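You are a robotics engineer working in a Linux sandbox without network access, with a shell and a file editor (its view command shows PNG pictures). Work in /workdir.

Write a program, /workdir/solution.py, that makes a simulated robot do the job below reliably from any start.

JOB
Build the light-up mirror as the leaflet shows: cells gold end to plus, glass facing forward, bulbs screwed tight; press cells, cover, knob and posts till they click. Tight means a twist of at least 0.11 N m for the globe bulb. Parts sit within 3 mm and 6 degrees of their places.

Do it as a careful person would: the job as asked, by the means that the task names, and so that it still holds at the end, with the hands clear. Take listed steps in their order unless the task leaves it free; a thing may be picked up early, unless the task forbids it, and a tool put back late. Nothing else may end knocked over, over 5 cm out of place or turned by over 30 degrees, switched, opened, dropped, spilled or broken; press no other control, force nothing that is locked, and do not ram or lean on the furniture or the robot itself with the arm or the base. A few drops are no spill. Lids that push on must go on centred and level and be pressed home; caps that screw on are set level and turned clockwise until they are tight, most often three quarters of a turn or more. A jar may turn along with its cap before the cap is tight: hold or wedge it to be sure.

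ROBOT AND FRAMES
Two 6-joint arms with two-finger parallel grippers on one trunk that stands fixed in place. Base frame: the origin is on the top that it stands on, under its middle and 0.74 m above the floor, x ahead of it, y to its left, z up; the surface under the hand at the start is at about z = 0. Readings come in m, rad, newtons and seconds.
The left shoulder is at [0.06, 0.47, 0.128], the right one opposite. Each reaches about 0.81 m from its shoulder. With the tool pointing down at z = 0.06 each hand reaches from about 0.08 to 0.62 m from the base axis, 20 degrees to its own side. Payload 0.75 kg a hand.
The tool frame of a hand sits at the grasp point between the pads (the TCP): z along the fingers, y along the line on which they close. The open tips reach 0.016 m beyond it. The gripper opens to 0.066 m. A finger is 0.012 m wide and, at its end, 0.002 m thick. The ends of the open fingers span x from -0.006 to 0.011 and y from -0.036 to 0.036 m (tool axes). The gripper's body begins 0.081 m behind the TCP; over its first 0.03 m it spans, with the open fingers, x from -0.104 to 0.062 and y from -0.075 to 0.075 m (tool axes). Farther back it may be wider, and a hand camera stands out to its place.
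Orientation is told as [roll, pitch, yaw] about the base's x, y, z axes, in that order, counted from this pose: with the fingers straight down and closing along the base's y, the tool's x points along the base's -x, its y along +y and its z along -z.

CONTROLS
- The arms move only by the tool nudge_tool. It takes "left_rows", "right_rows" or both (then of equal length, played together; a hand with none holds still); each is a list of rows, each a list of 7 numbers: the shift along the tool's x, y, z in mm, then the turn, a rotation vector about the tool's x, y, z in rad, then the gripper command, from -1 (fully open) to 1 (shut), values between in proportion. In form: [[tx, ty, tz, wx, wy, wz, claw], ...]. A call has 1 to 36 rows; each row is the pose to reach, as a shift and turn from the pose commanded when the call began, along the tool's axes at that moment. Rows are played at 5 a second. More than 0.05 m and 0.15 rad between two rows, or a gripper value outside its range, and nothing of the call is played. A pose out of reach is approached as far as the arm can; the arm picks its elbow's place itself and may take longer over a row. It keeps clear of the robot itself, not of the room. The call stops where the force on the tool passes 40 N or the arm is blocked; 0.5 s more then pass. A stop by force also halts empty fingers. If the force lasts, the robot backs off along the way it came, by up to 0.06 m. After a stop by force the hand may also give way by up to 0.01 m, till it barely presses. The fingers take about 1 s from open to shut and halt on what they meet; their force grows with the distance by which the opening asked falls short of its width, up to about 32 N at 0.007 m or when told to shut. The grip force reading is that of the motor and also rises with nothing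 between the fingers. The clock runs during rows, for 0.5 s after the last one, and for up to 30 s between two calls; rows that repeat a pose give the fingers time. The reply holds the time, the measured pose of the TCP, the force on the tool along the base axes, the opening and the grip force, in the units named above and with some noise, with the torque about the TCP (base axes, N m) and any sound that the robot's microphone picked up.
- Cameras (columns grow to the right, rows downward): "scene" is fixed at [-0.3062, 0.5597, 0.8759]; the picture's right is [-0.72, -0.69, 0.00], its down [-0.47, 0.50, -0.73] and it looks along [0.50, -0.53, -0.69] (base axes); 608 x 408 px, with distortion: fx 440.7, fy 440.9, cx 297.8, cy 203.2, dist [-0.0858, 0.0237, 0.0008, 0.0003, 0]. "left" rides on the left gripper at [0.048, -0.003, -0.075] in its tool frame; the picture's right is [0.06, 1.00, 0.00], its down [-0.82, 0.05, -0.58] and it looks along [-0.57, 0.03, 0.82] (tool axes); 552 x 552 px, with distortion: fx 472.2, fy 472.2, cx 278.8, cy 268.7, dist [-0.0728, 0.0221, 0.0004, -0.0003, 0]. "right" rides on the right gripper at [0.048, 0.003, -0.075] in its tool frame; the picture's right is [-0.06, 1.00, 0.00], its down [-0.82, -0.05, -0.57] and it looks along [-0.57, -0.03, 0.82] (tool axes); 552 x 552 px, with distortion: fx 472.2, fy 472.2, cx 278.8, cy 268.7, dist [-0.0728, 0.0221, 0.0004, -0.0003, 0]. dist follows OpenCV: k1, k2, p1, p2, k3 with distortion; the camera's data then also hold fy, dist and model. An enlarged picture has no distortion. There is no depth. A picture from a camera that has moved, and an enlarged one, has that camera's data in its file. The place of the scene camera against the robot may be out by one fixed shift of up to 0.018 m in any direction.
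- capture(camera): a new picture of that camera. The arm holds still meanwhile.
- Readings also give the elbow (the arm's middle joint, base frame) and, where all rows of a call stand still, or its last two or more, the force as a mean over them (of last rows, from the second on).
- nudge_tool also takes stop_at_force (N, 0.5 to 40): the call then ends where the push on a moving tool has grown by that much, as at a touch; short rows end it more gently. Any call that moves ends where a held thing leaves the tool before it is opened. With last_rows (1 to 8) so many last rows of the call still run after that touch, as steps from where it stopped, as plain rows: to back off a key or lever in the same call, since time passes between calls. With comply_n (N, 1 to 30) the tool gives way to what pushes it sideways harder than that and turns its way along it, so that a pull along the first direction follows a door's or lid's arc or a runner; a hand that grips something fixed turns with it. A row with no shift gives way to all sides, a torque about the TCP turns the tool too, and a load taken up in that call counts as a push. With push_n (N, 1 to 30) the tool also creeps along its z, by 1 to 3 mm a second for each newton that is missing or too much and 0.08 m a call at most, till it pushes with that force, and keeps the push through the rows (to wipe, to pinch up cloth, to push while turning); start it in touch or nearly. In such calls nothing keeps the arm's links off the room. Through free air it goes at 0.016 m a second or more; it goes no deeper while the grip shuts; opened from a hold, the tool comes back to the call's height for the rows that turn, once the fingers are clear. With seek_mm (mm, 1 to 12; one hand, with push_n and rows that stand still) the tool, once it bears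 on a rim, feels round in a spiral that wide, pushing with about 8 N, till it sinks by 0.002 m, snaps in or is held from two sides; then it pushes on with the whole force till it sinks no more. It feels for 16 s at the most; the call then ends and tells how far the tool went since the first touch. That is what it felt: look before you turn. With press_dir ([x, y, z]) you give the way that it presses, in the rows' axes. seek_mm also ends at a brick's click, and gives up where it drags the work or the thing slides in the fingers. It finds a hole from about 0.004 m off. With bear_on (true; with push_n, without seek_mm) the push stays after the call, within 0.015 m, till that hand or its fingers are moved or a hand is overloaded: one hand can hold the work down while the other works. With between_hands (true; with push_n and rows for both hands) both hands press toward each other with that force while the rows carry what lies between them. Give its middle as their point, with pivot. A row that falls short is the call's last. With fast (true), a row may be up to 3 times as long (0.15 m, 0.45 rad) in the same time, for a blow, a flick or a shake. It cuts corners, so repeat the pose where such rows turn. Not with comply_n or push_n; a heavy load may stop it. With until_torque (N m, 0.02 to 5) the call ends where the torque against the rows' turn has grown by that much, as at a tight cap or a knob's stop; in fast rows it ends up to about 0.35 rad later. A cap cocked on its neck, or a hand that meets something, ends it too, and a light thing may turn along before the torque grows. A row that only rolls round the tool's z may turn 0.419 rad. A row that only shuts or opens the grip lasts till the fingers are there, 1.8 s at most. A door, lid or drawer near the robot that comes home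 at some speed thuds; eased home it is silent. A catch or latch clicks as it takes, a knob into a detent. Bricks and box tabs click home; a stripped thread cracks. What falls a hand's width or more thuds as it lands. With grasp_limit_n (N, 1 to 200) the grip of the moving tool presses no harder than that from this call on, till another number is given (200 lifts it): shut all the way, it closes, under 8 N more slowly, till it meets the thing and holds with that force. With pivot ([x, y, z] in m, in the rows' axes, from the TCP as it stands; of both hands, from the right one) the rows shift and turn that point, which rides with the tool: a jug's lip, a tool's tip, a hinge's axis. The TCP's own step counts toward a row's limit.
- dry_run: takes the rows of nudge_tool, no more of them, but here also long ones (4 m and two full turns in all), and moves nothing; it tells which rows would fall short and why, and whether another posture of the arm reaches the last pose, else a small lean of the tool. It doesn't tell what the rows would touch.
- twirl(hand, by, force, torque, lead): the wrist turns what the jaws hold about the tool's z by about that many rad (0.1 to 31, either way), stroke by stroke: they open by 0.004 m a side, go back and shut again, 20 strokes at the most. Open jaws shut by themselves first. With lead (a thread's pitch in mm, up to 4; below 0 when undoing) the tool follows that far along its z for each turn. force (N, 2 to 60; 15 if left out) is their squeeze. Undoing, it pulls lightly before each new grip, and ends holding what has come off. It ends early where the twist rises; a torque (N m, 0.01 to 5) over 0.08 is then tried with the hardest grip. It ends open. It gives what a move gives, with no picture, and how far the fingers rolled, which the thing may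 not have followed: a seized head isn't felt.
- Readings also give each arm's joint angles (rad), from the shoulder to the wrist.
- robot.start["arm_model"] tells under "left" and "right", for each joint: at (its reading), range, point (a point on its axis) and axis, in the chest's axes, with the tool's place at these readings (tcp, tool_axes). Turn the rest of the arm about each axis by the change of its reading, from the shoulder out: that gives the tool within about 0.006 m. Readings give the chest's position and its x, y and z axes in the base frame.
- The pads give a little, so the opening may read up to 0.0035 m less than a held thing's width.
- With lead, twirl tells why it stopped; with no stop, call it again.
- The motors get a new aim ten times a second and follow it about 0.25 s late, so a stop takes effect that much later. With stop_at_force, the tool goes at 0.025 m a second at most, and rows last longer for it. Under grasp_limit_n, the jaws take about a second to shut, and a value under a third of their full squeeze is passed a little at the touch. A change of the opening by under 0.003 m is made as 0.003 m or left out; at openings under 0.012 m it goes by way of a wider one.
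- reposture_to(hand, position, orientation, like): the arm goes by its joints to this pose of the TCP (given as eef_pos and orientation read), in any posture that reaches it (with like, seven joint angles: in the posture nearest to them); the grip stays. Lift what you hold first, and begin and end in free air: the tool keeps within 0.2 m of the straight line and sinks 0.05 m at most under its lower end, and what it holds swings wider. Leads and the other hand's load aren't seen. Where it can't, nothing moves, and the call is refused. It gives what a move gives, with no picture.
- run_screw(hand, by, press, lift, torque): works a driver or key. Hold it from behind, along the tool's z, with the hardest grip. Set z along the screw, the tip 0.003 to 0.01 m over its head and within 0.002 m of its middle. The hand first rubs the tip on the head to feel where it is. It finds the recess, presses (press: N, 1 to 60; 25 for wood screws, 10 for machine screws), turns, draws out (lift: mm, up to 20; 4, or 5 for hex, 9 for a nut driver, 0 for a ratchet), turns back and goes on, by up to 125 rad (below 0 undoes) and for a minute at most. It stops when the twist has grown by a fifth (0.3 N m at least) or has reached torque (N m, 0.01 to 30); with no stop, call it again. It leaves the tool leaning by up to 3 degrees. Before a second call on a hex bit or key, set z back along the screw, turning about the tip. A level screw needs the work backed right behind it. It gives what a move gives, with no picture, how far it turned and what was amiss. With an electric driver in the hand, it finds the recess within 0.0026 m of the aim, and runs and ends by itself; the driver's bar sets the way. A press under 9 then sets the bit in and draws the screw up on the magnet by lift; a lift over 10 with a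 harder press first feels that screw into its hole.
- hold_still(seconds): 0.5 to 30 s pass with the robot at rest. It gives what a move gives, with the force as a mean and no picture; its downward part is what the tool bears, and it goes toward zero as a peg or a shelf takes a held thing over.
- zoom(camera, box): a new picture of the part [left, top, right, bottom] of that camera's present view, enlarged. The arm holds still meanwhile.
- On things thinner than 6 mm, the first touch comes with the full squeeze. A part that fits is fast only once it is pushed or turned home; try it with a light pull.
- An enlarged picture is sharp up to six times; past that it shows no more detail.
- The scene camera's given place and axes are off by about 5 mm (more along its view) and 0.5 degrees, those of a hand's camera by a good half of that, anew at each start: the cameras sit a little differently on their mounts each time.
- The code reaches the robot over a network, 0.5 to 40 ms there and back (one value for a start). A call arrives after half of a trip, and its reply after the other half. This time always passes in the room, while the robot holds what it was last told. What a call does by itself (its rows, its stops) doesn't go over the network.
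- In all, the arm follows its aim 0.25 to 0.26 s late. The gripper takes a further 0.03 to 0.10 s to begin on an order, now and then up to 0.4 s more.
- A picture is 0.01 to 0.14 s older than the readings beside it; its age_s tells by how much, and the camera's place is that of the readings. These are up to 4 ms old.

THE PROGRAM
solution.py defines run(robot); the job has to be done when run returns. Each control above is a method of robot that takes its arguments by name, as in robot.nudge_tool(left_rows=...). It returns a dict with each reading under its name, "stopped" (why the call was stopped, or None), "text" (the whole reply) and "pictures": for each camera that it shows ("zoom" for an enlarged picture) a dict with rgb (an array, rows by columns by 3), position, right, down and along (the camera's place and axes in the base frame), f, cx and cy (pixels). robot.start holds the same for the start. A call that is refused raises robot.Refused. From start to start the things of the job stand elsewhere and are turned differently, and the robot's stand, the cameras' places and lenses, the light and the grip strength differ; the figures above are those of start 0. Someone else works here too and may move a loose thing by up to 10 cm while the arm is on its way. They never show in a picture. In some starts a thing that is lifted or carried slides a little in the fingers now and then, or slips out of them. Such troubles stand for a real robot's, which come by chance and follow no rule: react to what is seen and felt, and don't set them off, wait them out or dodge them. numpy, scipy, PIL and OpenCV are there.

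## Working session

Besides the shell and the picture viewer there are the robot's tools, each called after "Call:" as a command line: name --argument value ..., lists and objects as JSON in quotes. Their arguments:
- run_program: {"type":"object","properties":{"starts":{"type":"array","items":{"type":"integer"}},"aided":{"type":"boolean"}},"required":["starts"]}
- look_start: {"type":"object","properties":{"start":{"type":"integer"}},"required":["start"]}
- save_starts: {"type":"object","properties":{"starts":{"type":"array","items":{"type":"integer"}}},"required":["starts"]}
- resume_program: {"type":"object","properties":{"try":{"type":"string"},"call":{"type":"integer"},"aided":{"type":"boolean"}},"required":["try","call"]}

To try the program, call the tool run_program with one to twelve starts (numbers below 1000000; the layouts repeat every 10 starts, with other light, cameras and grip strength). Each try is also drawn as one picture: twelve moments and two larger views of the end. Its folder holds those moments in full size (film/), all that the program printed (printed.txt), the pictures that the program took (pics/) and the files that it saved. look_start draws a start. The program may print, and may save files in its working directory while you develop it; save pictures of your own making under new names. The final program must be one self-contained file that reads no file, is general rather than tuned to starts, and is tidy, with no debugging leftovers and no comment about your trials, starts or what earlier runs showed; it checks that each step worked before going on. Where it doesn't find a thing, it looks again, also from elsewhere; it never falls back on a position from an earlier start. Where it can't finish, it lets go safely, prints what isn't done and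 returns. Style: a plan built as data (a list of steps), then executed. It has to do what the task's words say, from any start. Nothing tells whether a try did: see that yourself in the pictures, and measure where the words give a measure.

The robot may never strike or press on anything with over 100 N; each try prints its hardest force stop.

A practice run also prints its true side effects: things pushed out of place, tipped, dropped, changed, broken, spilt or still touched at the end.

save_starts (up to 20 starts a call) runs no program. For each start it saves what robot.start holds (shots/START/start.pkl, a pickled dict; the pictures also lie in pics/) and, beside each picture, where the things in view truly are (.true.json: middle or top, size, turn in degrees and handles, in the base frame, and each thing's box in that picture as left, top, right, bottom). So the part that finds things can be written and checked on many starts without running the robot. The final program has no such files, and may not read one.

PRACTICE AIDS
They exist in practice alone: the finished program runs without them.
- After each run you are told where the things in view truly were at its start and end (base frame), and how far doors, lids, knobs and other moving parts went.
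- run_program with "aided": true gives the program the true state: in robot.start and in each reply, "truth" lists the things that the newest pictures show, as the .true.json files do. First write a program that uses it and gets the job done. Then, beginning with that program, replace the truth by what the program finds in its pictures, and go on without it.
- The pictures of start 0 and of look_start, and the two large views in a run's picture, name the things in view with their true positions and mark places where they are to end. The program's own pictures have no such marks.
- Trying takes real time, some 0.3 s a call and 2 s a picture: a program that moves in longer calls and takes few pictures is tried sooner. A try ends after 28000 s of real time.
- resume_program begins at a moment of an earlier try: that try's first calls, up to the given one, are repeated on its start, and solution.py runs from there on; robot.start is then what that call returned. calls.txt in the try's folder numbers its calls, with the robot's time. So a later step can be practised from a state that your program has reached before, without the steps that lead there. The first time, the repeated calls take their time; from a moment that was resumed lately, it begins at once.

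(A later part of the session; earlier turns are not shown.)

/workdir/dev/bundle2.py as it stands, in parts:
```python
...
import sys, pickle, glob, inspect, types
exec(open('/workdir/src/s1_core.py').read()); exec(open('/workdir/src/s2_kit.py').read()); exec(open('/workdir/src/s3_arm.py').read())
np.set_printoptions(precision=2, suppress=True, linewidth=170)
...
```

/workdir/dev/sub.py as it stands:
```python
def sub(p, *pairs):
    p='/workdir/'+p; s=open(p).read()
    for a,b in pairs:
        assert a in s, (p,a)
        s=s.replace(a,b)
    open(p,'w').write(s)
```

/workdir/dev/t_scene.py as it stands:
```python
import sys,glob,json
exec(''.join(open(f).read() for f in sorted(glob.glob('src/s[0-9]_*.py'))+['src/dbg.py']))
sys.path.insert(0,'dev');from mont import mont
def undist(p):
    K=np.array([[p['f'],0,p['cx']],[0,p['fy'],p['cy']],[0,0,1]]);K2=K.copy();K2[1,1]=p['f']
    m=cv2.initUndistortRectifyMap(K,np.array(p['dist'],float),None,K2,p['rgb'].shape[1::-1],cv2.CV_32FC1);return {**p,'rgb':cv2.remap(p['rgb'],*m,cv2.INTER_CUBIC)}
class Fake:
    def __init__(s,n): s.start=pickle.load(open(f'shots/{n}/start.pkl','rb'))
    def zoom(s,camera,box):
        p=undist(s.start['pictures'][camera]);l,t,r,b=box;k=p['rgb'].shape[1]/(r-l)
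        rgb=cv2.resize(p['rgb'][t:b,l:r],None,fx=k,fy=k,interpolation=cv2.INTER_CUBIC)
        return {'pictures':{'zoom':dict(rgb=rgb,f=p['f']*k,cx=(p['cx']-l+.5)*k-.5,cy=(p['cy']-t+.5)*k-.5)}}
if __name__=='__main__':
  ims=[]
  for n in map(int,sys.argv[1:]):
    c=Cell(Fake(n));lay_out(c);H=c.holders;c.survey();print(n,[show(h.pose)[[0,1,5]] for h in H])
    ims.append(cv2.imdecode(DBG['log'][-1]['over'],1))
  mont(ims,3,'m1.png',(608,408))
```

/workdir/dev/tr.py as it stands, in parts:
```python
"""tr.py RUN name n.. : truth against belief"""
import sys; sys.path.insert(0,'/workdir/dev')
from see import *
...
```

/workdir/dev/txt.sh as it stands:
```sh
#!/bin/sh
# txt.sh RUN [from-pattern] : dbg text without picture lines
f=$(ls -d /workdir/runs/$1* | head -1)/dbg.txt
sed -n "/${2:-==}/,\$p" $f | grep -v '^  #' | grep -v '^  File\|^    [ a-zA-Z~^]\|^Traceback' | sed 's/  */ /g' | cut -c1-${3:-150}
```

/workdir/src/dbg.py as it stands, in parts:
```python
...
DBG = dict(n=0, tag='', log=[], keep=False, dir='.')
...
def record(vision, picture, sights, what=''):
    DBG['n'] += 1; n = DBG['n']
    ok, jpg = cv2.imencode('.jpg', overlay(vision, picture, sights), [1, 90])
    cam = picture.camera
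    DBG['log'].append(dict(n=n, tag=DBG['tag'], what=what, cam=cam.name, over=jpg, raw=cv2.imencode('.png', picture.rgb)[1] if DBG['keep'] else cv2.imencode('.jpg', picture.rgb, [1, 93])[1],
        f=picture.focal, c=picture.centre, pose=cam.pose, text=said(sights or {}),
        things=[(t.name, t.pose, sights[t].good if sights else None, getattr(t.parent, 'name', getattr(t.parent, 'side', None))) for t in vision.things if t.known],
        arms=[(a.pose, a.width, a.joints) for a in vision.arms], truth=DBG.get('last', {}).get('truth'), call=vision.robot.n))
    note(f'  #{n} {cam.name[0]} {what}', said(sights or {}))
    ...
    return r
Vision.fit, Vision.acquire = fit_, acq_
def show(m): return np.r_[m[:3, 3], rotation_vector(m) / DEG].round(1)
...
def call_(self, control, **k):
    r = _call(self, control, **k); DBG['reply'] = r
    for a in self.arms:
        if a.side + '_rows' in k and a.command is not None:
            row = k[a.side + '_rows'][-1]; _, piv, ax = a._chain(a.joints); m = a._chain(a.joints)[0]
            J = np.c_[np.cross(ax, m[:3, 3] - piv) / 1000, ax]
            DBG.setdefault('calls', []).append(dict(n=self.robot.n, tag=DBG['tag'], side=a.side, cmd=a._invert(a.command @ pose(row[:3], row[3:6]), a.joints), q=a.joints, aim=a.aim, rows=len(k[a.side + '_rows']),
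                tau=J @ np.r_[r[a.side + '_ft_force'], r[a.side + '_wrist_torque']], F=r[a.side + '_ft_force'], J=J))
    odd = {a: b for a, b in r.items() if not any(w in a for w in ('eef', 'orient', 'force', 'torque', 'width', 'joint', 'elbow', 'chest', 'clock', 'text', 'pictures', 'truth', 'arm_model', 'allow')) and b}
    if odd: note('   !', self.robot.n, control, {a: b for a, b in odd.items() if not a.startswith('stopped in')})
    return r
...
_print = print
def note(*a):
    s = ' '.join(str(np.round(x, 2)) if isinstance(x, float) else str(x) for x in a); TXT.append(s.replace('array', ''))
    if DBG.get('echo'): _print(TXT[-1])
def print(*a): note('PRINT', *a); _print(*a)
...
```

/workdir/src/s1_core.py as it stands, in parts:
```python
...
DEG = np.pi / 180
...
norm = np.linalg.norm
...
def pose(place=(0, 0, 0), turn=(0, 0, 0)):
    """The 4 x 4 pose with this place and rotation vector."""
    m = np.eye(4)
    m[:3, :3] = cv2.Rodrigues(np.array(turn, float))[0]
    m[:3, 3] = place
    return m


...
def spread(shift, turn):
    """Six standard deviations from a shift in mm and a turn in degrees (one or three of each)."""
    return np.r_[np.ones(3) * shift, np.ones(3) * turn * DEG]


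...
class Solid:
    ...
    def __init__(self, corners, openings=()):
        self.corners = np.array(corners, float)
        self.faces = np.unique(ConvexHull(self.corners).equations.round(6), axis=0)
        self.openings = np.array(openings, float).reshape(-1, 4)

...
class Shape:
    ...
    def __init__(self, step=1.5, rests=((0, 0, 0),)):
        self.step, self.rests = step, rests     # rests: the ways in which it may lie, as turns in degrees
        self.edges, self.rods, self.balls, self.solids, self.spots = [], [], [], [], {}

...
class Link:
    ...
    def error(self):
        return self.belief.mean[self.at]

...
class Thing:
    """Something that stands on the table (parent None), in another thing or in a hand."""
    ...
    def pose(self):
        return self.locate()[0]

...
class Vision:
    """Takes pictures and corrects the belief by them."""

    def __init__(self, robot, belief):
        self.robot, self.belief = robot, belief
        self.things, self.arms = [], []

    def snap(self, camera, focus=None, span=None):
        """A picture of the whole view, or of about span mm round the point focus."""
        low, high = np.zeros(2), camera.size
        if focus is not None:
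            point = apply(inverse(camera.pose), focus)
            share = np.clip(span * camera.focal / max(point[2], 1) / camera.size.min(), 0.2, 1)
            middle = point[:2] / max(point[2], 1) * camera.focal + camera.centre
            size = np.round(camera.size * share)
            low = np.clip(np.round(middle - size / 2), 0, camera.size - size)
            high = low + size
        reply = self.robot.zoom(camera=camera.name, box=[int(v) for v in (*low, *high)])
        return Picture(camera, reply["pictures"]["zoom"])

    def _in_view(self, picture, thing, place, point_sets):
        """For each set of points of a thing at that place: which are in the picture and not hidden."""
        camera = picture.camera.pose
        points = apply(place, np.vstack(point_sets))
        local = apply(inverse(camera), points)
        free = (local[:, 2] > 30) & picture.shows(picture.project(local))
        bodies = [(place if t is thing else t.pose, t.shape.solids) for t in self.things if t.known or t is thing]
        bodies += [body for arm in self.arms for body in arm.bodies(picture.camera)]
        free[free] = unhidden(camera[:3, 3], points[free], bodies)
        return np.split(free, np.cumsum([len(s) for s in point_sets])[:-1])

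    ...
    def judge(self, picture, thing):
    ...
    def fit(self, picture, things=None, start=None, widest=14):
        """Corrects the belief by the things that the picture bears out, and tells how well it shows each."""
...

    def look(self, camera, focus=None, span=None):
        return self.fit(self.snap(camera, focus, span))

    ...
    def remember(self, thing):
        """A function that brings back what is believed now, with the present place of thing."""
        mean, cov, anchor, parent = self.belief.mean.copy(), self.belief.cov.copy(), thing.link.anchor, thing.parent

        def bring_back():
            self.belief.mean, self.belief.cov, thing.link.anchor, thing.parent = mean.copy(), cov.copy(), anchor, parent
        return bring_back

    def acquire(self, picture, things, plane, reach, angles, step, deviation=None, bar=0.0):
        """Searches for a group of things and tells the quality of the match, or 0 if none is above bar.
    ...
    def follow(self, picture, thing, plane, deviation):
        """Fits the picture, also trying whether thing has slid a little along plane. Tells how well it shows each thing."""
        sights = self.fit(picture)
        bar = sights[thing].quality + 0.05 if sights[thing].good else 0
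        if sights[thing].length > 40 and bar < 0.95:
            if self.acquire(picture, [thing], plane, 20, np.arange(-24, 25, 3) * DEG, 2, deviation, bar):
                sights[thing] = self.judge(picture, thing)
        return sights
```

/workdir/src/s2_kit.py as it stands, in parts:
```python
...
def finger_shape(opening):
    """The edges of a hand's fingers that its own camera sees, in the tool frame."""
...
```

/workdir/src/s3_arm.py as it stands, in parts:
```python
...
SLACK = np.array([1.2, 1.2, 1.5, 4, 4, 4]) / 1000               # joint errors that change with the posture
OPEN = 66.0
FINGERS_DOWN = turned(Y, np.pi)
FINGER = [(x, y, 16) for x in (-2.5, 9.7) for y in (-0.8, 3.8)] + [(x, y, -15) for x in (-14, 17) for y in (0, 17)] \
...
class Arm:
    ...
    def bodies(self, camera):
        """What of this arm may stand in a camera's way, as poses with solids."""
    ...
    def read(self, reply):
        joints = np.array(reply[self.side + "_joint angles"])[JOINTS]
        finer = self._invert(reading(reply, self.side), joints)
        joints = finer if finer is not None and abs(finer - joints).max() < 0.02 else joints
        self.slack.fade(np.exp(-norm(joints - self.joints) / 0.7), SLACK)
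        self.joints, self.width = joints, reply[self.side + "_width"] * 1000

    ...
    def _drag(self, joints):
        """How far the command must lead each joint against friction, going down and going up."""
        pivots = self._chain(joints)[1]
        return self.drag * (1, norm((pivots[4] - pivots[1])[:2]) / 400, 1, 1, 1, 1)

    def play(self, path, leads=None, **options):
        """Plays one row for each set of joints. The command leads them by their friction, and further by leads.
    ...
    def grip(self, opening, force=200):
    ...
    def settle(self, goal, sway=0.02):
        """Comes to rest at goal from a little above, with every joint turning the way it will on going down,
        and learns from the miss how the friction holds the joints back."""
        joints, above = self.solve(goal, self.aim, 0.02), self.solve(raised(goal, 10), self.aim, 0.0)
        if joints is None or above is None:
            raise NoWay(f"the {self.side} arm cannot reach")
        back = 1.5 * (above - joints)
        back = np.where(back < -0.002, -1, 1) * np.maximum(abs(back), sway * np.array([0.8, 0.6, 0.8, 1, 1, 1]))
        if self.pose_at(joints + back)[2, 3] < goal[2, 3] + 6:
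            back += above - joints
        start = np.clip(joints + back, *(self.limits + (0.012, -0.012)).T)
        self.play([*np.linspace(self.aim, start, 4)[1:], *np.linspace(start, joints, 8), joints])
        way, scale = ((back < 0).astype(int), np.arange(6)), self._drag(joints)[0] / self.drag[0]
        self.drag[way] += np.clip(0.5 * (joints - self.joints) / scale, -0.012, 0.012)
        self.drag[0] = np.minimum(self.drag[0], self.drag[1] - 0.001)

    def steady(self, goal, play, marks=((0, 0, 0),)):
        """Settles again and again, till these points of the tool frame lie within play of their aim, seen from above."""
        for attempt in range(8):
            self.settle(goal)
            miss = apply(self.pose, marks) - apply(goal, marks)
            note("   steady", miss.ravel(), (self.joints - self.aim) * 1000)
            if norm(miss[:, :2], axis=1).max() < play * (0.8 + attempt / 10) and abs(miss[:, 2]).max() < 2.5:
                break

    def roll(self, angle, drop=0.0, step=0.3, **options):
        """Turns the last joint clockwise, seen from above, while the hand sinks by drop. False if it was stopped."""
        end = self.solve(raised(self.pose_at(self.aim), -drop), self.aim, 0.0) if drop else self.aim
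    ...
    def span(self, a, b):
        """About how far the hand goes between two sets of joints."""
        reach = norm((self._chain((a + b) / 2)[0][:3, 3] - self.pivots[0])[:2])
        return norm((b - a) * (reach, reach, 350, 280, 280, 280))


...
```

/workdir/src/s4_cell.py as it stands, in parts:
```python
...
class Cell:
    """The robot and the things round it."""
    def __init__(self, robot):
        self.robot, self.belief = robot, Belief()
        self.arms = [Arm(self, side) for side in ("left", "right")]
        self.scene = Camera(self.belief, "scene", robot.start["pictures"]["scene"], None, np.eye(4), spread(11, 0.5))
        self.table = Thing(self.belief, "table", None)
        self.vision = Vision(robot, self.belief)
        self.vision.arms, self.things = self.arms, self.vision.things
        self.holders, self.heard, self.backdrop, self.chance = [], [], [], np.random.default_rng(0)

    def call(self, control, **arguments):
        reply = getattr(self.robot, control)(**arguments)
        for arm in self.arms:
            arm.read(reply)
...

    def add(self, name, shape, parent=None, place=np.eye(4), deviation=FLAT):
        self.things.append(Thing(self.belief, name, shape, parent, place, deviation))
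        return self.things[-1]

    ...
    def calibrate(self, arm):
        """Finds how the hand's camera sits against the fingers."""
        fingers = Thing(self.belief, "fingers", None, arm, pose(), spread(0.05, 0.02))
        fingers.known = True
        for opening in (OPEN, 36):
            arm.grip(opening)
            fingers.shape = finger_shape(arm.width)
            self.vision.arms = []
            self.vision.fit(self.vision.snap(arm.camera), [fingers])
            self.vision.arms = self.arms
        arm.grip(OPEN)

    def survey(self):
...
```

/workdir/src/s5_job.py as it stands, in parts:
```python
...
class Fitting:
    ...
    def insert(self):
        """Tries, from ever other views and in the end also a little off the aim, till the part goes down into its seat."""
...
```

```bash
cd /workdir; cat > dev/stat.py <<'E'
"""stat.py RUN.. : percentiles of edge shares per thing"""
import sys,re,glob,collections,numpy as np
D=collections.defaultdict(list)
for r in sys.argv[1:]:
  for f in glob.glob(f'/workdir/runs/{r}*/dbg.txt'):
    for l in open(f):
        if l.startswith('  #') and 'acquire' not in l and l.split()[1]!='s':
            for n,a,b,c in re.findall(r'([a-z ]+?):(\d+)/([\d.]+)/([\d.]+)',l[8:]):
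                if int(a)>150: D[n.strip().lstrip('lr ') if False else n.strip()].append((float(b),float(c)))
for n,v in sorted(D.items()):
    v=np.array(v)
    if len(v)>8: print(f'{n:10s}',len(v),np.percentile(v[:,0],[2,5,10,25,50,75]).round(2),np.percentile(v[:,1],[2,10,50]).round(2))
E
python dev/stat.py 020_start5; grep '  #' runs/020_start6/dbg.txt | head -30 | cut -c1-170
```

```text
bulb       46 [0.56 0.62 0.7  0.86 0.94 0.97] [0.43 0.53 1.  ]
bulb t     82 [0.45 0.53 0.62 0.78 0.98 1.  ] [0.5 0.8 1. ]
cell       63 [0.5  0.76 0.83 0.88 0.93 0.97] [0.31 0.49 0.67]
cover      81 [0.36 0.59 0.64 0.72 0.87 0.94] [0.93 1.   1.  ]
frame      57 [0.3  0.49 0.51 0.69 0.81 0.98] [0.97 0.99 1.  ]
knob       52 [0.74 0.78 0.82 0.84 0.87 0.92] [0.36 0.4  0.6 ]
magnif     23 [0.73 0.75 0.8  0.84 0.87 0.92] [0.56 0.68 0.92]
mirror     45 [0.5  0.68 0.78 0.91 0.97 1.  ] [1. 1. 1.]
plinth     134 [0.47 0.55 0.65 0.78 0.89 0.95] [0.64 0.86 1.  ]
post       106 [0.61 0.63 0.74 0.85 0.92 0.96] [1. 1. 1.]
rail       84 [0.37 0.5  0.65 0.76 0.9  0.98] [0.85 0.93 1.  ]
  #1 s acquire plinth 1.00 2s plinth:1089/1.00/1.00
  #2 s acquire bulb tray 0.90 4s bulb t:729/0.93/0.98 cell:125/0.97/0.83 cell:133/0.95/0.84 cover:372/0.97/1.00 knob:117/0.98/1.00 bulb:57/0.80/0.79 bulb:60/0.84/0.83 bul
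  #3 s acquire frame tray 0.76 4s frame :440/0.85/0.76 post:322/0.95/1.00 post:337/0.65/1.00 mirror:277/0.64/1.00 rail:550/0.76/0.99 magnif:187/0.92/0.99
  #4 l  finger:913/0.78/1.00
  #5 l  finger:987/0.55/1.00
  #6 r  finger:896/1.00/1.00
  #7 r  finger:948/1.00/1.00
  #8 l acquire plinth 0.87 1s plinth:2206/0.88/0.97
  #9 l  plinth:2725/0.85/1.00
  #10 l  plinth:2721/0.86/0.92 bulb t:423/0.65/1.00 cover:699/0.56/1.00
  #11 l  plinth:3351/0.47/0.98 bulb t:572/0.84/0.99 cell:203/0.80/0.63 cell:153/0.98/0.41 cover:564/0.74/1.00 knob:162/0.84/0.84 bulb:99/0.88/0.76 bulb:81/0.92/1.00 bulb:
  #12 l  plinth:698/0.80/1.00 bulb t:25/0.76/1.00! frame :895/0.80/0.95 post:1044/0.92/1.00 post:323/0.28/1.00! mirror:811/0.62/1.00 rail:1163/0.85/0.91 magnif:403/0.46/0
  #13 l  plinth:966/0.48/1.00 bulb t:182/0.83/0.99 frame :1119/0.77/0.97 cover:405/0.93/1.00 knob:93/0.72/0.94 post:1043/0.44/1.00 post:877/0.63/1.00 mirror:745/0.76/1.00
  #14 r acquire plinth 0.89 1s plinth:2318/0.94/0.91
  #15 r  plinth:2596/0.88/0.97 frame :290/0.86/1.00 post:65/1.00/1.00 rail:380/0.52/1.00
  #16 r  plinth:2635/0.86/1.00 bulb t:44/1.00/1.00
  #17 r  plinth:2597/0.90/1.00 frame :497/0.77/0.93 post:349/0.99/1.00 post:600/0.99/1.00 mirror:64/1.00/1.00 rail:1240/0.84/0.98 magnif:515/0.83/0.80
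  #18 r  plinth:153/1.00/1.00 bulb t:1324/1.00/1.00 cell:291/0.94/0.81 cell:273/0.97/0.82 cover:1017/0.94/1.00 knob:293/0.89/1.00 bulb:128/0.95/0.87 bulb:129/0.95/0.81 bu
  #19 r  plinth:985/0.96/1.00 bulb t:1101/0.96/0.97 frame :61/1.00/1.00 cell:266/0.98/0.72 cell:296/0.97/0.79 cover:774/0.94/1.00 knob:230/0.81/0.85 bulb:135/0.92/0.89 bu
  #20 r  plinth:2251/0.80/1.00 bulb t:306/1.00/1.00 cell:672/0.88/0.77 cover:687/0.82/1.00 bulb:142/0.93/1.00
  #21 r  plinth:1049/0.86/1.00 bulb t:175/0.91/1.00 cell:795/0.88/0.70 cover:304/1.00/1.00 bulb:99/0.73/1.00
  #22 r  plinth:346/0.86/1.00 cell:719/0.93/0.74 cover:365/1.00/1.00 bulb:115/0.63/1.00
  #23 r  plinth:950/0.89/1.00 frame :211/0.93/1.00 cell:723/0.95/0.59 rail:537/0.67/1.00
  #24 l  plinth:2664/0.60/1.00 bulb t:243/0.34/0.97! cell:260/0.87/0.58 cover:78/0.17/1.00! bulb:64/0.77/1.00 bulb:83/0.68/0.92 bulb:22/0.71/1.00! rail:715/0.54/1.00
  #25 l  plinth:2618/0.45/1.00 bulb t:136/0.00/1.00! cell:536/0.89/0.63 cover:145/0.46/1.00 bulb:23/0.00/1.00!
  #26 l  plinth:2203/0.27/0.82! bulb t:115/0.56/0.40! frame :259/0.40/1.00! cell:323/0.38/0.32! bulb:51/0.32/1.00! rail:206/0.65/1.00
  #27 l acquire cell 0.71 1s cell:285/0.99/0.53
  #28 l  plinth:1931/0.87/0.99 bulb t:458/0.74/1.00 frame :338/0.72/0.99 cell:144/0.55/0.40! cover:661/0.80/1.00 knob:131/0.83/0.99 rail:224/0.76/1.00
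  #29 r  plinth:858/0.85/0.89 frame :209/1.00/0.50 cell:804/0.59/0.50 rail:589/0.65/1.00
  #30 r acquire cell 0.69 0s cell:707/0.87/0.65
```

```bash
cd /workdir; sh dev/txt.sh 020_start5 '== 0' 130 | sed -n 1,75p; ls shots
```

```text
== 0 cell press call 40 91.9
grasp right 0/0 [ 0. 2.5 12. 127.3 -127.3 0. ] [-9.5 62. 15. 0. 0. 0. ]
 steady [-0.64 -1.82 -2.15] [-0.86 1.43 7.31 1.05 -4.3 0.94]
 steady [-1.42 0.09 -0.95] [ 4.78 2.48 1.2 0.5 -0.84 4.09]
 steady [ 0.99 -0.21 1.26] [-1.99 -2.54 -2.3 -2.78 4.25 -2.65]
 steady [-0.51 -0.9 -0.53] [ 2.94 -1.42 3.73 -3.88 -1.32 6.79]
fetch miss [-0.49 -0.91 -0.13]
at grasp [ 1.06 -1.17 -0.06]
held 16.5 [-0. -1.8 -0.7 -0.2 0. -0.1]
held 16.5 [-0.1 -1.7 -0.9 0.4 0. -0. ]
held 16.5 [-0.3 -1.7 -0.8 0.1 0. -0.1]
held 16.5 [-0.2 -1.6 -0.7 -0. 0. -0.1]
 steady [ 0.88 -0.04 -4.59 0.97 -0.04 -5. ] [-1.65 10.73 -3.56 -0.14 -0.65 -0.33]
 steady [-0.6 -0.59 0.62 -0.45 -0.59 0.65] [-1.69 -2.81 2.96 6.34 0.64 -0.54]
 steady [ 3.09 -0.9 -0.73 2.68 -0.9 -0.9 ] [-3.95 1. 0.88 -4.15 -0.01 -9.69]
 steady [-1.06 -0.06 -0.62 -0.91 -0.06 -0.53] [ 1.13 -1.85 5.29 1.61 -4.73 3.16]
 steady [-1.11 -0.66 -0.81 -0.94 -0.66 -1.17] [ 0.04 3.13 -2.44 4.07 5.78 1.96]
 steady [-0.09 -0.3 0.82 0.08 -0.31 0.78] [-1.31 -0.82 -1.22 3.18 3.28 0.75]
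hover [-0.48 -0.21 26.27 0.24 -0.22 26.47]
 down [ 0.99 0.09 20.22 1.22 0.08 20.87] 0.68 []
 down [ 0.98 0.29 14.11 1.18 0.29 14.75] 0.61 []
 down [1.46 0.03 6.13 1.49 0.03 6.9 ] 4.69 []
 down [1.45 0.23 3.82 1.47 0.23 4.59] 7.17 []
 down [1.15 0.35 3.28 1.17 0.34 4.12] 10.57 []
 down [1.09 0.61 2.71 1.23 0.6 3.87] 13.7 []
held 16.5 [ -0.5 -1.1 -2.9 -10.7 0. 0.3]
lowered [ 1.22 0.23 -0.99 1.35 -0.96 11.32]
 steady [-0.5 0.49 4.2 -0.47 0.49 4.57] [ 1.16 -6.77 -2.68 -0.35 2.93 0.78]
 steady [-0.57 -0.32 -3.46 -0.45 -0.32 -3.86] [ 0.74 7.89 -2.25 0.16 0.88 2.59]
 steady [-0.48 0.4 -2.93 -0.36 0.39 -3.22] [ 0.65 10.72 -9.99 0.58 3.84 2.49]
 steady [-1.25 -0.34 -0.69 -1.59 -0.34 -0.65] [ 3.93 -7.67 17.03 -3.77 -10.77 -1.04]
 steady [1.35 1.47 3.21 1.48 1.47 3.58] [ -0.5 3.58 -19.04 -4.26 8.79 1.06]
 steady [-1.28 0.24 -0.82 -1.3 0.24 -0.79] [ 2.2 -0.96 4.46 0.59 -3.99 1.93]
 steady [ 1.16 -1.48 -1.45 1.03 -1.48 -1.56] [-3.14 -6.82 18.48 1.83 -9.54 -4.93]
 steady [-0.44 0.93 2.38 -0.35 0.93 2.43] [ 2.13 5.34 -18.49 -3.07 11.86 3.09]
hover [-0.12 0.88 28.23 0.55 0.87 27.67]
 down [ 2.13 1.21 23.99 2.7 1.2 23.68] 2.95 []
 down [ 2.17 0.59 15.88 2.69 0.59 15.44] 1.45 []
 down [ 2.03 0.07 10.26 2.65 0.07 9.69] 1.66 []
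 down [ 1.39 -0.68 3.58 2.49 -0.69 3.35] 4.94 []
 down [ 1.4 -0.65 3.47 2.49 -0.66 3.43] 8.09 []
 down [ 1.43 -0.63 3.3 2.49 -0.64 3.4 ] 11.1 []
held 16.5 [ -1.4 -0.5 -3.3 -20.4 -0.1 1.2]
lowered [ 2.1 -0.85 -1.52 3.56 -1.92 10. ]
<run_path>.NoWay: the right arm cannot reach

PRINT cell: the right arm cannot reach
== 0 cell press call 97 202.1
held 16.5 [ -0.1 -1.7 -3. -20.3 0. 0.2]
held 16.5 [ -0.1 -1.1 -3.9 -20.1 0.1 0.1]
 steady [ 0.53 -0.8 0.2 0.82 -0.78 0.1 ] [-3.51 -0.48 0.53 0.34 1.6 0.72]
 steady [-2.31 -0.02 -0.53 -2.48 -0.03 -0.11] [ 5.66 -5.59 7.09 3.72 -7.25 1.61]
 steady [0.43 0.15 0.33 0.23 0.14 0.36] [ 0.45 -0.86 -0.37 -1.98 0.11 -1.7 ]
hover [ 0.14 -0.32 13.17 -0.16 -0.32 13.31]
 down [ 0.08 -0.39 6.56 -0. -0.39 6.52] -0.63 []
 down [0.55 0.3 1.42 0.37 0.3 1.25] 0.68 []
 down [-0.76 -0. -0.38 -0.87 -0. -0.42] 1.84 []
held 16.5 [ 0.6 -0.4 -3.5 -20.8 0.1 -0.4]
lowered [-0.74 0. -0.57 -0.86 0. -0.41]
left [-0.1 1.1 -0.1 -0. 0.3 -0.3]
grasp right 0/0 [ 0. 2.5 12. 127.3 -127.3 0. ] [-9.5 62. 15. 0. 0. 0. ]
 steady [ 0.75 -1.16 0.27] [-3.62 -4.65 4.01 -0.99 -1.99 -6.17]
 steady [ 0.46 -0.26 -0.12] [-1.05 1.71 -1.36 -1.45 2.3 -4.27]
fetch miss [ 0.39 -0.38 0.07]
at grasp [ 0.66 0.24 -0.03]
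held 16.5 [-0. 0.7 -0.5 0.1 -0. -0.2]
held 16.5 [-0.1 0.8 -0.8 0.6 -0. -0.1]
held 16.5 [-0.3 0.9 -0.7 0.3 -0. -0.2]
held 16.5 [-0.2 0.9 -0.6 0.3 -0. -0.2]
 steady [-1.49 -0.09 -1.77 -1.42 -0.09 -2.02] [ 3.06 3.4 0.15 -1.27 0.13 4.27]
 steady [ 1.09 0.02 -0.69 1.29 0.02 -0.77] [-3.06 3.26 -3.56 2.37 1.88 -0.42]
 steady [ 1.93 -1.71 -1.86 1.67 -1.71 -2.12] [-2.22 -1.14 8.87 -4.19 -4.35 -5.49]
 steady [ 0.13 0.63 -0.16 0.01 0.63 -0.1 ] [ 0.93 1.73 -2.78 -2.15 -0.29 -0.55]
hover [ 0.08 0.4 25.72 0.1 0.4 25.82]
 down [-0.12 0.2 20.51 -0.12 0.2 20.61] 0.45 []
0
1
2
3
4
5
6
7
8
9
```

```bash
cd /workdir; cp -r src /tmp/src_v2; cat dev/sub.py; cat > /tmp/e1.py <<'E'
import sys; sys.path.insert(0,'/workdir/dev')
from sub import sub
f='src/s1_core.py'
sub(f,'''    def __init__(self, robot, belief):
        self.robot, self.belief = robot, belief
        self.things, self.arms = [], []
''','''    def __init__(self, cell):
        self.cell, self.belief, self.arms, self.things = cell, cell.belief, cell.arms, cell.things
''')
sub(f,'''        reply = self.robot.zoom(camera=camera.name, box=[int(v) for v in (*low, *high)])
''','''        self.cell.come_to_rest()
        reply = self.cell.robot.zoom(camera=camera.name, box=[int(v) for v in (*low, *high)])
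''')
sub(f,'''        bodies += [body for arm in self.arms for body in arm.bodies(picture.camera)]
''','''        bodies += [body for arm in self.arms if thing in self.things for body in arm.bodies(picture.camera)]
''')
sub(f,'''    def look(self, camera, focus=None, span=None):
''','''    def fit_best(self, picture, things, tries, enough):
        """Fits from several likely errors and keeps the best match of the first thing. Tells its share of edges."""
        undo, results = self.remember(things[0]), []
        spots = self.cell.chance.multivariate_normal(self.belief.mean, 1.5 * self.belief.cov, tries, "ignore")
        for start in [None, *spots]:
            sight = self.fit(picture, things, start, 14 if start is None else 7)[things[0]]
            results.append((sight.edges * sight.good, self.remember(things[0])))
            undo()
            if results[-1][0] > enough:
                break
        edges, adopt = max(results, key=lambda result: result[0])
        adopt()
        return edges

    def look(self, camera, focus=None, span=None):
''')
sub(f,'''        bar = sights[thing].quality + 0.05 if sights[thing].good else 0
        if sights[thing].length > 40 and bar < 0.95:
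            if self.acquire(picture, [thing], plane, 20, np.arange(-24, 25, 3) * DEG, 2, deviation, bar):
                sights[thing] = self.judge(picture, thing)
        return sights''','''        old, undo = sights[thing], self.remember(thing)
        if old.length > 40 and old.edges < 0.82:
            self.acquire(picture, [thing], plane, 20, np.arange(-24, 25, 3) * DEG, 2, deviation, max(0.5, old.quality + 0.1))
            new = self.judge(picture, thing)
            if new.quality > 0.5 and new.length * (new.edges - 0.3) > 1.2 * old.length * (old.edges - 0.3):
                sights[thing] = new
            else:
                undo()
        return sights''')
f='src/s3_arm.py'
sub(f,'''        self.play([*np.linspace(self.aim, start, 4)[1:], *np.linspace(start, joints, 8), joints])
        way, scale = ((back < 0).astype(int), np.arange(6)), self._drag(joints)[0] / self.drag[0]
        self.drag[way] += np.clip(0.5 * (joints - self.joints) / scale, -0.012, 0.012)
''','''        self.play([*np.linspace(self.aim, start, 4)[1:], *np.linspace(start, joints, 9), *[joints] * 3])
        way, scale = ((back < 0).astype(int), np.arange(6)), self._drag(joints)[0] / self.drag[0]
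        self.drag[way] += np.clip(np.where(SIDEWAYS, 0.3, 0.45) * (joints - self.joints) / scale, -0.012, 0.012)
''')
sub(f,'''            if norm(miss[:, :2], axis=1).max() < play * (0.8 + attempt / 10) and abs(miss[:, 2]).max() < 2.5:
                break
''','''            if norm(miss[:, :2], axis=1).max() < play * (0.8 + attempt / 10) and abs(miss[:, 2]).max() < 2.5:
                break
        self.aim = np.where(SIDEWAYS, self.joints, self.aim)
        self.lag[SIDEWAYS] = self.trend[SIDEWAYS] = 0
''')
sub(f,'''OPEN = 66.0
''','''SIDEWAYS = np.array([1, 0, 0, 1, 0, 1], bool)                   # joints that may rest while the hand goes down
OPEN = 66.0
''')
f='src/s4_cell.py'
sub(f,'''        self.vision = Vision(robot, self.belief)
        self.vision.arms, self.things = self.arms, self.vision.things
        self.holders, self.heard, self.backdrop, self.chance = [], [], [], np.random.default_rng(0)

    def call(self, control, **arguments):
        reply = getattr(self.robot, control)(**arguments)
''','''        self.things, self.holders, self.backdrop, self.heard = [], [], [], []
        self.vision, self.chance, self.resting = Vision(self), np.random.default_rng(0), True

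    def call(self, control, **arguments):
        self.resting = False
        reply = getattr(self.robot, control)(**arguments)
''')
sub(f,'''    def add(self, name''','''    def come_to_rest(self):
        """Waits till the arms have ceased to sway, so that their readings go with the next picture."""
        for _ in range(0 if self.resting else 4):
            before = [arm.joints for arm in self.arms]
            self.call("hold_still", seconds=0.5)
            sway = max(arm.span(joints, arm.joints) for arm, joints in zip(self.arms, before))
            note("   sway", sway)
            self.resting = sway < 0.3
            if sway < 1:
                break

    def add(self, name''')
sub(f,'''        """Finds how the hand's camera sits against the fingers."""
        fingers = Thing(self.belief, "fingers", None, arm, pose(), spread(0.05, 0.02))
        fingers.known = True
        for opening in (OPEN, 36):
            arm.grip(opening)
            fingers.shape = finger_shape(arm.width)
            self.vision.arms = []
            self.vision.fit(self.vision.snap(arm.camera), [fingers])
            self.vision.arms = self.arms
        arm.grip(OPEN)
''','''        """Finds how the hand's camera sits against the fingers, and tells how well they matched."""
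        fingers, matches = Thing(self.belief, "fingers", None, arm, pose(), spread(0.05, 0.02)), []
        fingers.known = True
        for opening in (36, OPEN):
            arm.grip(opening)
            picture = self.vision.snap(arm.camera)
            fingers.shape = finger_shape(arm.width)
            matches.append(self.vision.fit_best(picture, [fingers], 50, 0.97))
        return min(matches)
''')
f='src/dbg.py'
sub(f,"call=vision.robot.n","call=vision.cell.robot.n")
sub(f,"if not a.startswith('stopped in')})","if not a.startswith('stop') or a == 'stopped'})")
sub(f,"'arm_model', 'allow')) and b}","'arm_model', 'allow', 'so far', 'stopped in')) and b}")
sub(f,'''Vision.fit, Vision.acquire = fit_, acq_''','''_best = Vision.fit_best
def best_(self, picture, things, *a):
    DBG['in'] = True; t = time.time(); r = _best(self, picture, things, *a); DBG['in'] = False
    record(self, picture, defaultdict(Sight, {t: self.judge(picture, t) for t in things if t.known}), f'best {r:.2f} {time.time()-t:.1f}s')
    return r
Vision.fit, Vision.acquire, Vision.fit_best = fit_, acq_, best_''')
E
python /tmp/e1.py
cat > dev/t_fing.py <<'E'
import sys
exec(open('dev/t_scene.py').read().split("if __name__")[0])
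for n in map(int,sys.argv[1:]):
    c=Cell(Fake(n)); out=[]
    for arm in c.arms:
        f=Thing(c.belief,'fingers',finger_shape(arm.width),arm,pose(),spread(.05,.02)); f.known=True
        p=c.vision.snap(arm.camera); undo=c.vision.remember(f)
        q0=c.vision.fit(p,[f])[f].edges; e0=arm.camera.link.error[:3].copy(); undo()
        t=time.time(); q=c.vision.fit_best(p,[f],50,.97)
        out.append(f'{q0:.2f} {e0.round(1)} -> {q:.2f} {arm.camera.link.error[:3].round(1)} {time.time()-t:.1f}s')
    _print(n,*out,sep=' | ')
E
sed -i 's/^class Fake:/class Fake:\n    n=0/' dev/t_scene.py; export OMP_NUM_THREADS=1 OPENBLAS_NUM_THREADS=1; python dev/t_fing.py 0 1 2 3 4 5 6 7 8 9
```

```text
def sub(p, *pairs):
    p='/workdir/'+p; s=open(p).read()
    for a,b in pairs:
        assert a in s, (p,a)
        s=s.replace(a,b)
    open(p,'w').write(s)Traceback (most recent call last):
  File "/tmp/e1.py", line 4, in <module>
    sub(f,'''    def __init__(self, robot, belief):
    ~~~^^^^^^^^^^^^^^^^^^^^^^^^^^^^^^^^^^^^^^^^^^^^
            self.robot, self.belief = robot, belief
            ^^^^^^^^^^^^^^^^^^^^^^^^^^^^^^^^^^^^^^^
    ...<2 lines>...
            self.cell, self.belief, self.arms, self.things = cell, cell.belief, cell.arms, cell.things
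            ^^^^^^^^^^^^^^^^^^^^^^^^^^^^^^^^^^^^^^^^^^^^^^^^^^^^^^^^^^^^^^^^^^^^^^^^^^^^^^^^^^^^^^^^^^
    ''')
    ^^^^
  File "/workdir/dev/sub.py", line 3, in sub
    for a,b in pairs:
        ^^^
ValueError: too many values to unpack (expected 2)
Traceback (most recent call last):
  File "/workdir/dev/t_fing.py", line 9, in <module>
    t=time.time(); q=c.vision.fit_best(p,[f],50,.97)
                     ^^^^^^^^^^^^^^^^^
AttributeError: 'Vision' object has no attribute 'fit_best'
```

Call:
save_starts --starts '[10,11,12,13,14,15,16,17,18,19,20,21,22,23,24,25,26,27,28,29]'

```text
shots/10: start.pkl, pics/000_scene.true.json, pics/000_right.true.json, pics/000_left.true.json
shots/11: start.pkl, pics/000_scene.true.json, pics/000_right.true.json, pics/000_left.true.json
shots/12: start.pkl, pics/000_scene.true.json, pics/000_right.true.json, pics/000_left.true.json
shots/13: start.pkl, pics/000_scene.true.json, pics/000_right.true.json, pics/000_left.true.json
shots/14: start.pkl, pics/000_scene.true.json, pics/000_right.true.json, pics/000_left.true.json
shots/15: start.pkl, pics/000_scene.true.json, pics/000_right.true.json, pics/000_left.true.json
shots/16: start.pkl, pics/000_scene.true.json, pics/000_right.true.json, pics/000_left.true.json
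shots/17: start.pkl, pics/000_scene.true.json, pics/000_right.true.json, pics/000_left.true.json
shots/18: start.pkl, pics/000_scene.true.json, pics/000_right.true.json, pics/000_left.true.json
shots/19: start.pkl, pics/000_scene.true.json, pics/000_right.true.json, pics/000_left.true.json
shots/20: start.pkl, pics/000_scene.true.json, pics/000_right.true.json, pics/000_left.true.json
shots/21: start.pkl, pics/000_scene.true.json, pics/000_right.true.json, pics/000_left.true.json
shots/22: start.pkl, pics/000_scene.true.json, pics/000_right.true.json, pics/000_left.true.json
shots/23: start.pkl, pics/000_scene.true.json, pics/000_right.true.json, pics/000_left.true.json
shots/24: start.pkl, pics/000_scene.true.json, pics/000_right.true.json, pics/000_left.true.json
shots/25: start.pkl, pics/000_scene.true.json, pics/000_right.true.json, pics/000_left.true.json
shots/26: start.pkl, pics/000_scene.true.json, pics/000_right.true.json, pics/000_left.true.json
shots/27: start.pkl, pics/000_scene.true.json, pics/000_right.true.json, pics/000_left.true.json
shots/28: start.pkl, pics/000_scene.true.json, pics/000_right.true.json, pics/000_left.true.json
shots/29: start.pkl, pics/000_scene.true.json, pics/000_right.true.json, pics/000_left.true.json
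```

```bash
cd /workdir; cat > dev/sub.py <<'E'
def sub(p, *pairs):
    if isinstance(pairs[0], str): pairs = [pairs]
    p='/workdir/'+p; s=open(p).read()
    for a,b in pairs:
        assert s.count(a) == 1, (p, s.count(a), a)
        s=s.replace(a,b)
    open(p,'w').write(s)
E
python /tmp/e1.py; export OMP_NUM_THREADS=1 OPENBLAS_NUM_THREADS=1; python dev/t_fing.py $(seq 0 29)
```

```text
0 | 1.00 [0.4 0.8 1.6] -> 1.00 [0.4 0.8 1.6] 0.0s | 1.00 [0.6 0.8 0.5] -> 1.00 [0.6 0.8 0.5] 0.0s
1 | 1.00 [0.9 1.8 1.4] -> 1.00 [0.9 1.8 1.4] 0.0s | 0.80 [-0.  -0.8 -0.5] -> 1.00 [ 2.2  0.5 -5.1] 0.1s
2 | 1.00 [ 0.9  3.7 -3.4] -> 1.00 [ 0.9  3.7 -3.4] 0.0s | 1.00 [-1.9  3.8  1.3] -> 1.00 [-1.9  3.8  1.3] 0.0s
3 | 1.00 [-2.6  0.4  0.5] -> 1.00 [-2.6  0.4  0.5] 0.0s | 1.00 [-2.1 -1.3  0.2] -> 1.00 [-2.1 -1.3  0.2] 0.0s
4 | 1.00 [-1.8  0.9 -0. ] -> 1.00 [-1.8  0.9 -0. ] 0.0s | 1.00 [ 2.3  0.4 -2.4] -> 1.00 [ 2.3  0.4 -2.4] 0.0s
5 | 1.00 [-0.5  0.4 -3.4] -> 1.00 [-0.5  0.4 -3.4] 0.0s | 1.00 [ 2.   0.1 -2.2] -> 1.00 [ 2.   0.1 -2.2] 0.0s
6 | 0.82 [ 0.2 -1.6 -0.3] -> 1.00 [-2.  -0.1 -5.1] 0.2s | 0.79 [-1.1  2.6 -0.9] -> 1.00 [-1.1  4.  -2.5] 0.3s
7 | 1.00 [ 0.1 -0.1  2.1] -> 1.00 [ 0.1 -0.1  2.1] 0.0s | 1.00 [ 2.5 -1.9  3.8] -> 1.00 [ 2.5 -1.9  3.8] 0.0s
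8 | 1.00 [-0.4 -2.8 -0.1] -> 1.00 [-0.4 -2.8 -0.1] 0.0s | 0.98 [-2.8 -2.2  2. ] -> 0.98 [-2.8 -2.2  2. ] 0.0s
9 | 0.97 [ 2.2 -3.3  4.7] -> 1.00 [-2.6 -1.  -4.6] 0.2s | 0.86 [-0.6  0.9 -1.1] -> 0.98 [3.8 2.2 5.2] 0.1s
10 | 1.00 [-1.6  1.  -2.3] -> 1.00 [-1.6  1.  -2.3] 0.0s | 0.85 [ 1.1 -0.4  0.1] -> 1.00 [ 2.4  0.5 -2.8] 0.2s
11 | 1.00 [ 1.7  0.2 -0.9] -> 1.00 [ 1.7  0.2 -0.9] 0.0s | 1.00 [-1.9  1.3 -1.6] -> 1.00 [-1.9  1.3 -1.6] 0.0s
12 | 1.00 [-0.8 -1.  -3.3] -> 1.00 [-0.8 -1.  -3.3] 0.0s | 1.00 [ 1.7  3.4 -1.7] -> 1.00 [ 1.7  3.4 -1.7] 0.0s
13 | 1.00 [ 1.4 -0.5 -4.2] -> 1.00 [ 1.4 -0.5 -4.2] 0.0s | 1.00 [-1.1  0.9 -1.4] -> 1.00 [-1.1  0.9 -1.4] 0.0s
14 | 1.00 [ 0.5 -0.9  2.7] -> 1.00 [ 0.5 -0.9  2.7] 0.0s | 0.88 [3.5 1.4 2.1] -> 1.00 [ 4.5  5.2 -1.7] 0.2s
15 | 1.00 [-0.1  3.6 -2.6] -> 1.00 [-0.1  3.6 -2.6] 0.0s | 1.00 [ 0.4  3.2 -3.1] -> 1.00 [ 0.4  3.2 -3.1] 0.0s
16 | 1.00 [ 0.7 -1.6 -2.5] -> 1.00 [ 0.7 -1.6 -2.5] 0.0s | 1.00 [2.7 2.1 1.3] -> 1.00 [2.7 2.1 1.3] 0.0s
17 | 1.00 [1.4 1.6 2.2] -> 1.00 [1.4 1.6 2.2] 0.0s | 1.00 [-1.3 -1.9 -3.3] -> 1.00 [-1.3 -1.9 -3.3] 0.0s
18 | 0.67 [-1.2  0.   2.3] -> 0.98 [ 4.1  0.2 -1.2] 0.1s | 1.00 [ 0.7  2.  -7.9] -> 1.00 [ 0.7  2.  -7.9] 0.0s
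19 | 1.00 [-1.3 -0.7  3.2] -> 1.00 [-1.3 -0.7  3.2] 0.0s | 1.00 [-2.7  0.7  0.8] -> 1.00 [-2.7  0.7  0.8] 0.0s
20 | 1.00 [-0.6  1.8 -2.5] -> 1.00 [-0.6  1.8 -2.5] 0.0s | 1.00 [-2.6 -2.1 -1. ] -> 1.00 [-2.6 -2.1 -1. ] 0.0s
21 | 1.00 [ 1.8 -0.4 -0.8] -> 1.00 [ 1.8 -0.4 -0.8] 0.0s | 1.00 [ 1.2  2.  -0.5] -> 1.00 [ 1.2  2.  -0.5] 0.0s
22 | 1.00 [ 2.   2.  -0.7] -> 1.00 [ 2.   2.  -0.7] 0.0s | 0.97 [ 3.4 -1.6  3.1] -> 1.00 [-1.6  1.1 -7.3] 0.1s
23 | 0.88 [ 0.3 -1.6  6.6] -> 1.00 [ 4.4  0.9 -3.2] 0.4s | 1.00 [-0.   2.  -0.2] -> 1.00 [-0.   2.  -0.2] 0.0s
24 | 0.84 [1.5 2.6 4.6] -> 1.00 [1.1 5.3 1.9] 0.1s | 1.00 [-2.   0.6  1.6] -> 1.00 [-2.   0.6  1.6] 0.0s
25 | 0.77 [ 0.4 -2.7  0.2] -> 1.00 [ 1.9 -1.3 -3.6] 0.1s | 1.00 [-1.1  0.4 -5.1] -> 1.00 [-1.1  0.4 -5.1] 0.0s
26 | 1.00 [-2.1  2.2  0.3] -> 1.00 [-2.1  2.2  0.3] 0.0s | 1.00 [-0.4  1.8 -7.2] -> 1.00 [-0.4  1.8 -7.2] 0.0s
27 | 1.00 [0.1 2.  0.1] -> 1.00 [0.1 2.  0.1] 0.0s | 1.00 [-0.3 -0.2  0.4] -> 1.00 [-0.3 -0.2  0.4] 0.0s
28 | 0.86 [-1.3 -1.   7.2] -> 1.00 [-3.3  2.9 -3.7] 0.1s | 1.00 [ 2.5  2.2 -3. ] -> 1.00 [ 2.5  2.2 -3. ] 0.0s
29 | 1.00 [-0.3  1.9 -1.7] -> 1.00 [-0.3  1.9 -1.7] 0.0s | 1.00 [ 0.3 -0.3  4.1] -> 1.00 [ 0.3 -0.3  4.1] 0.0s
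```

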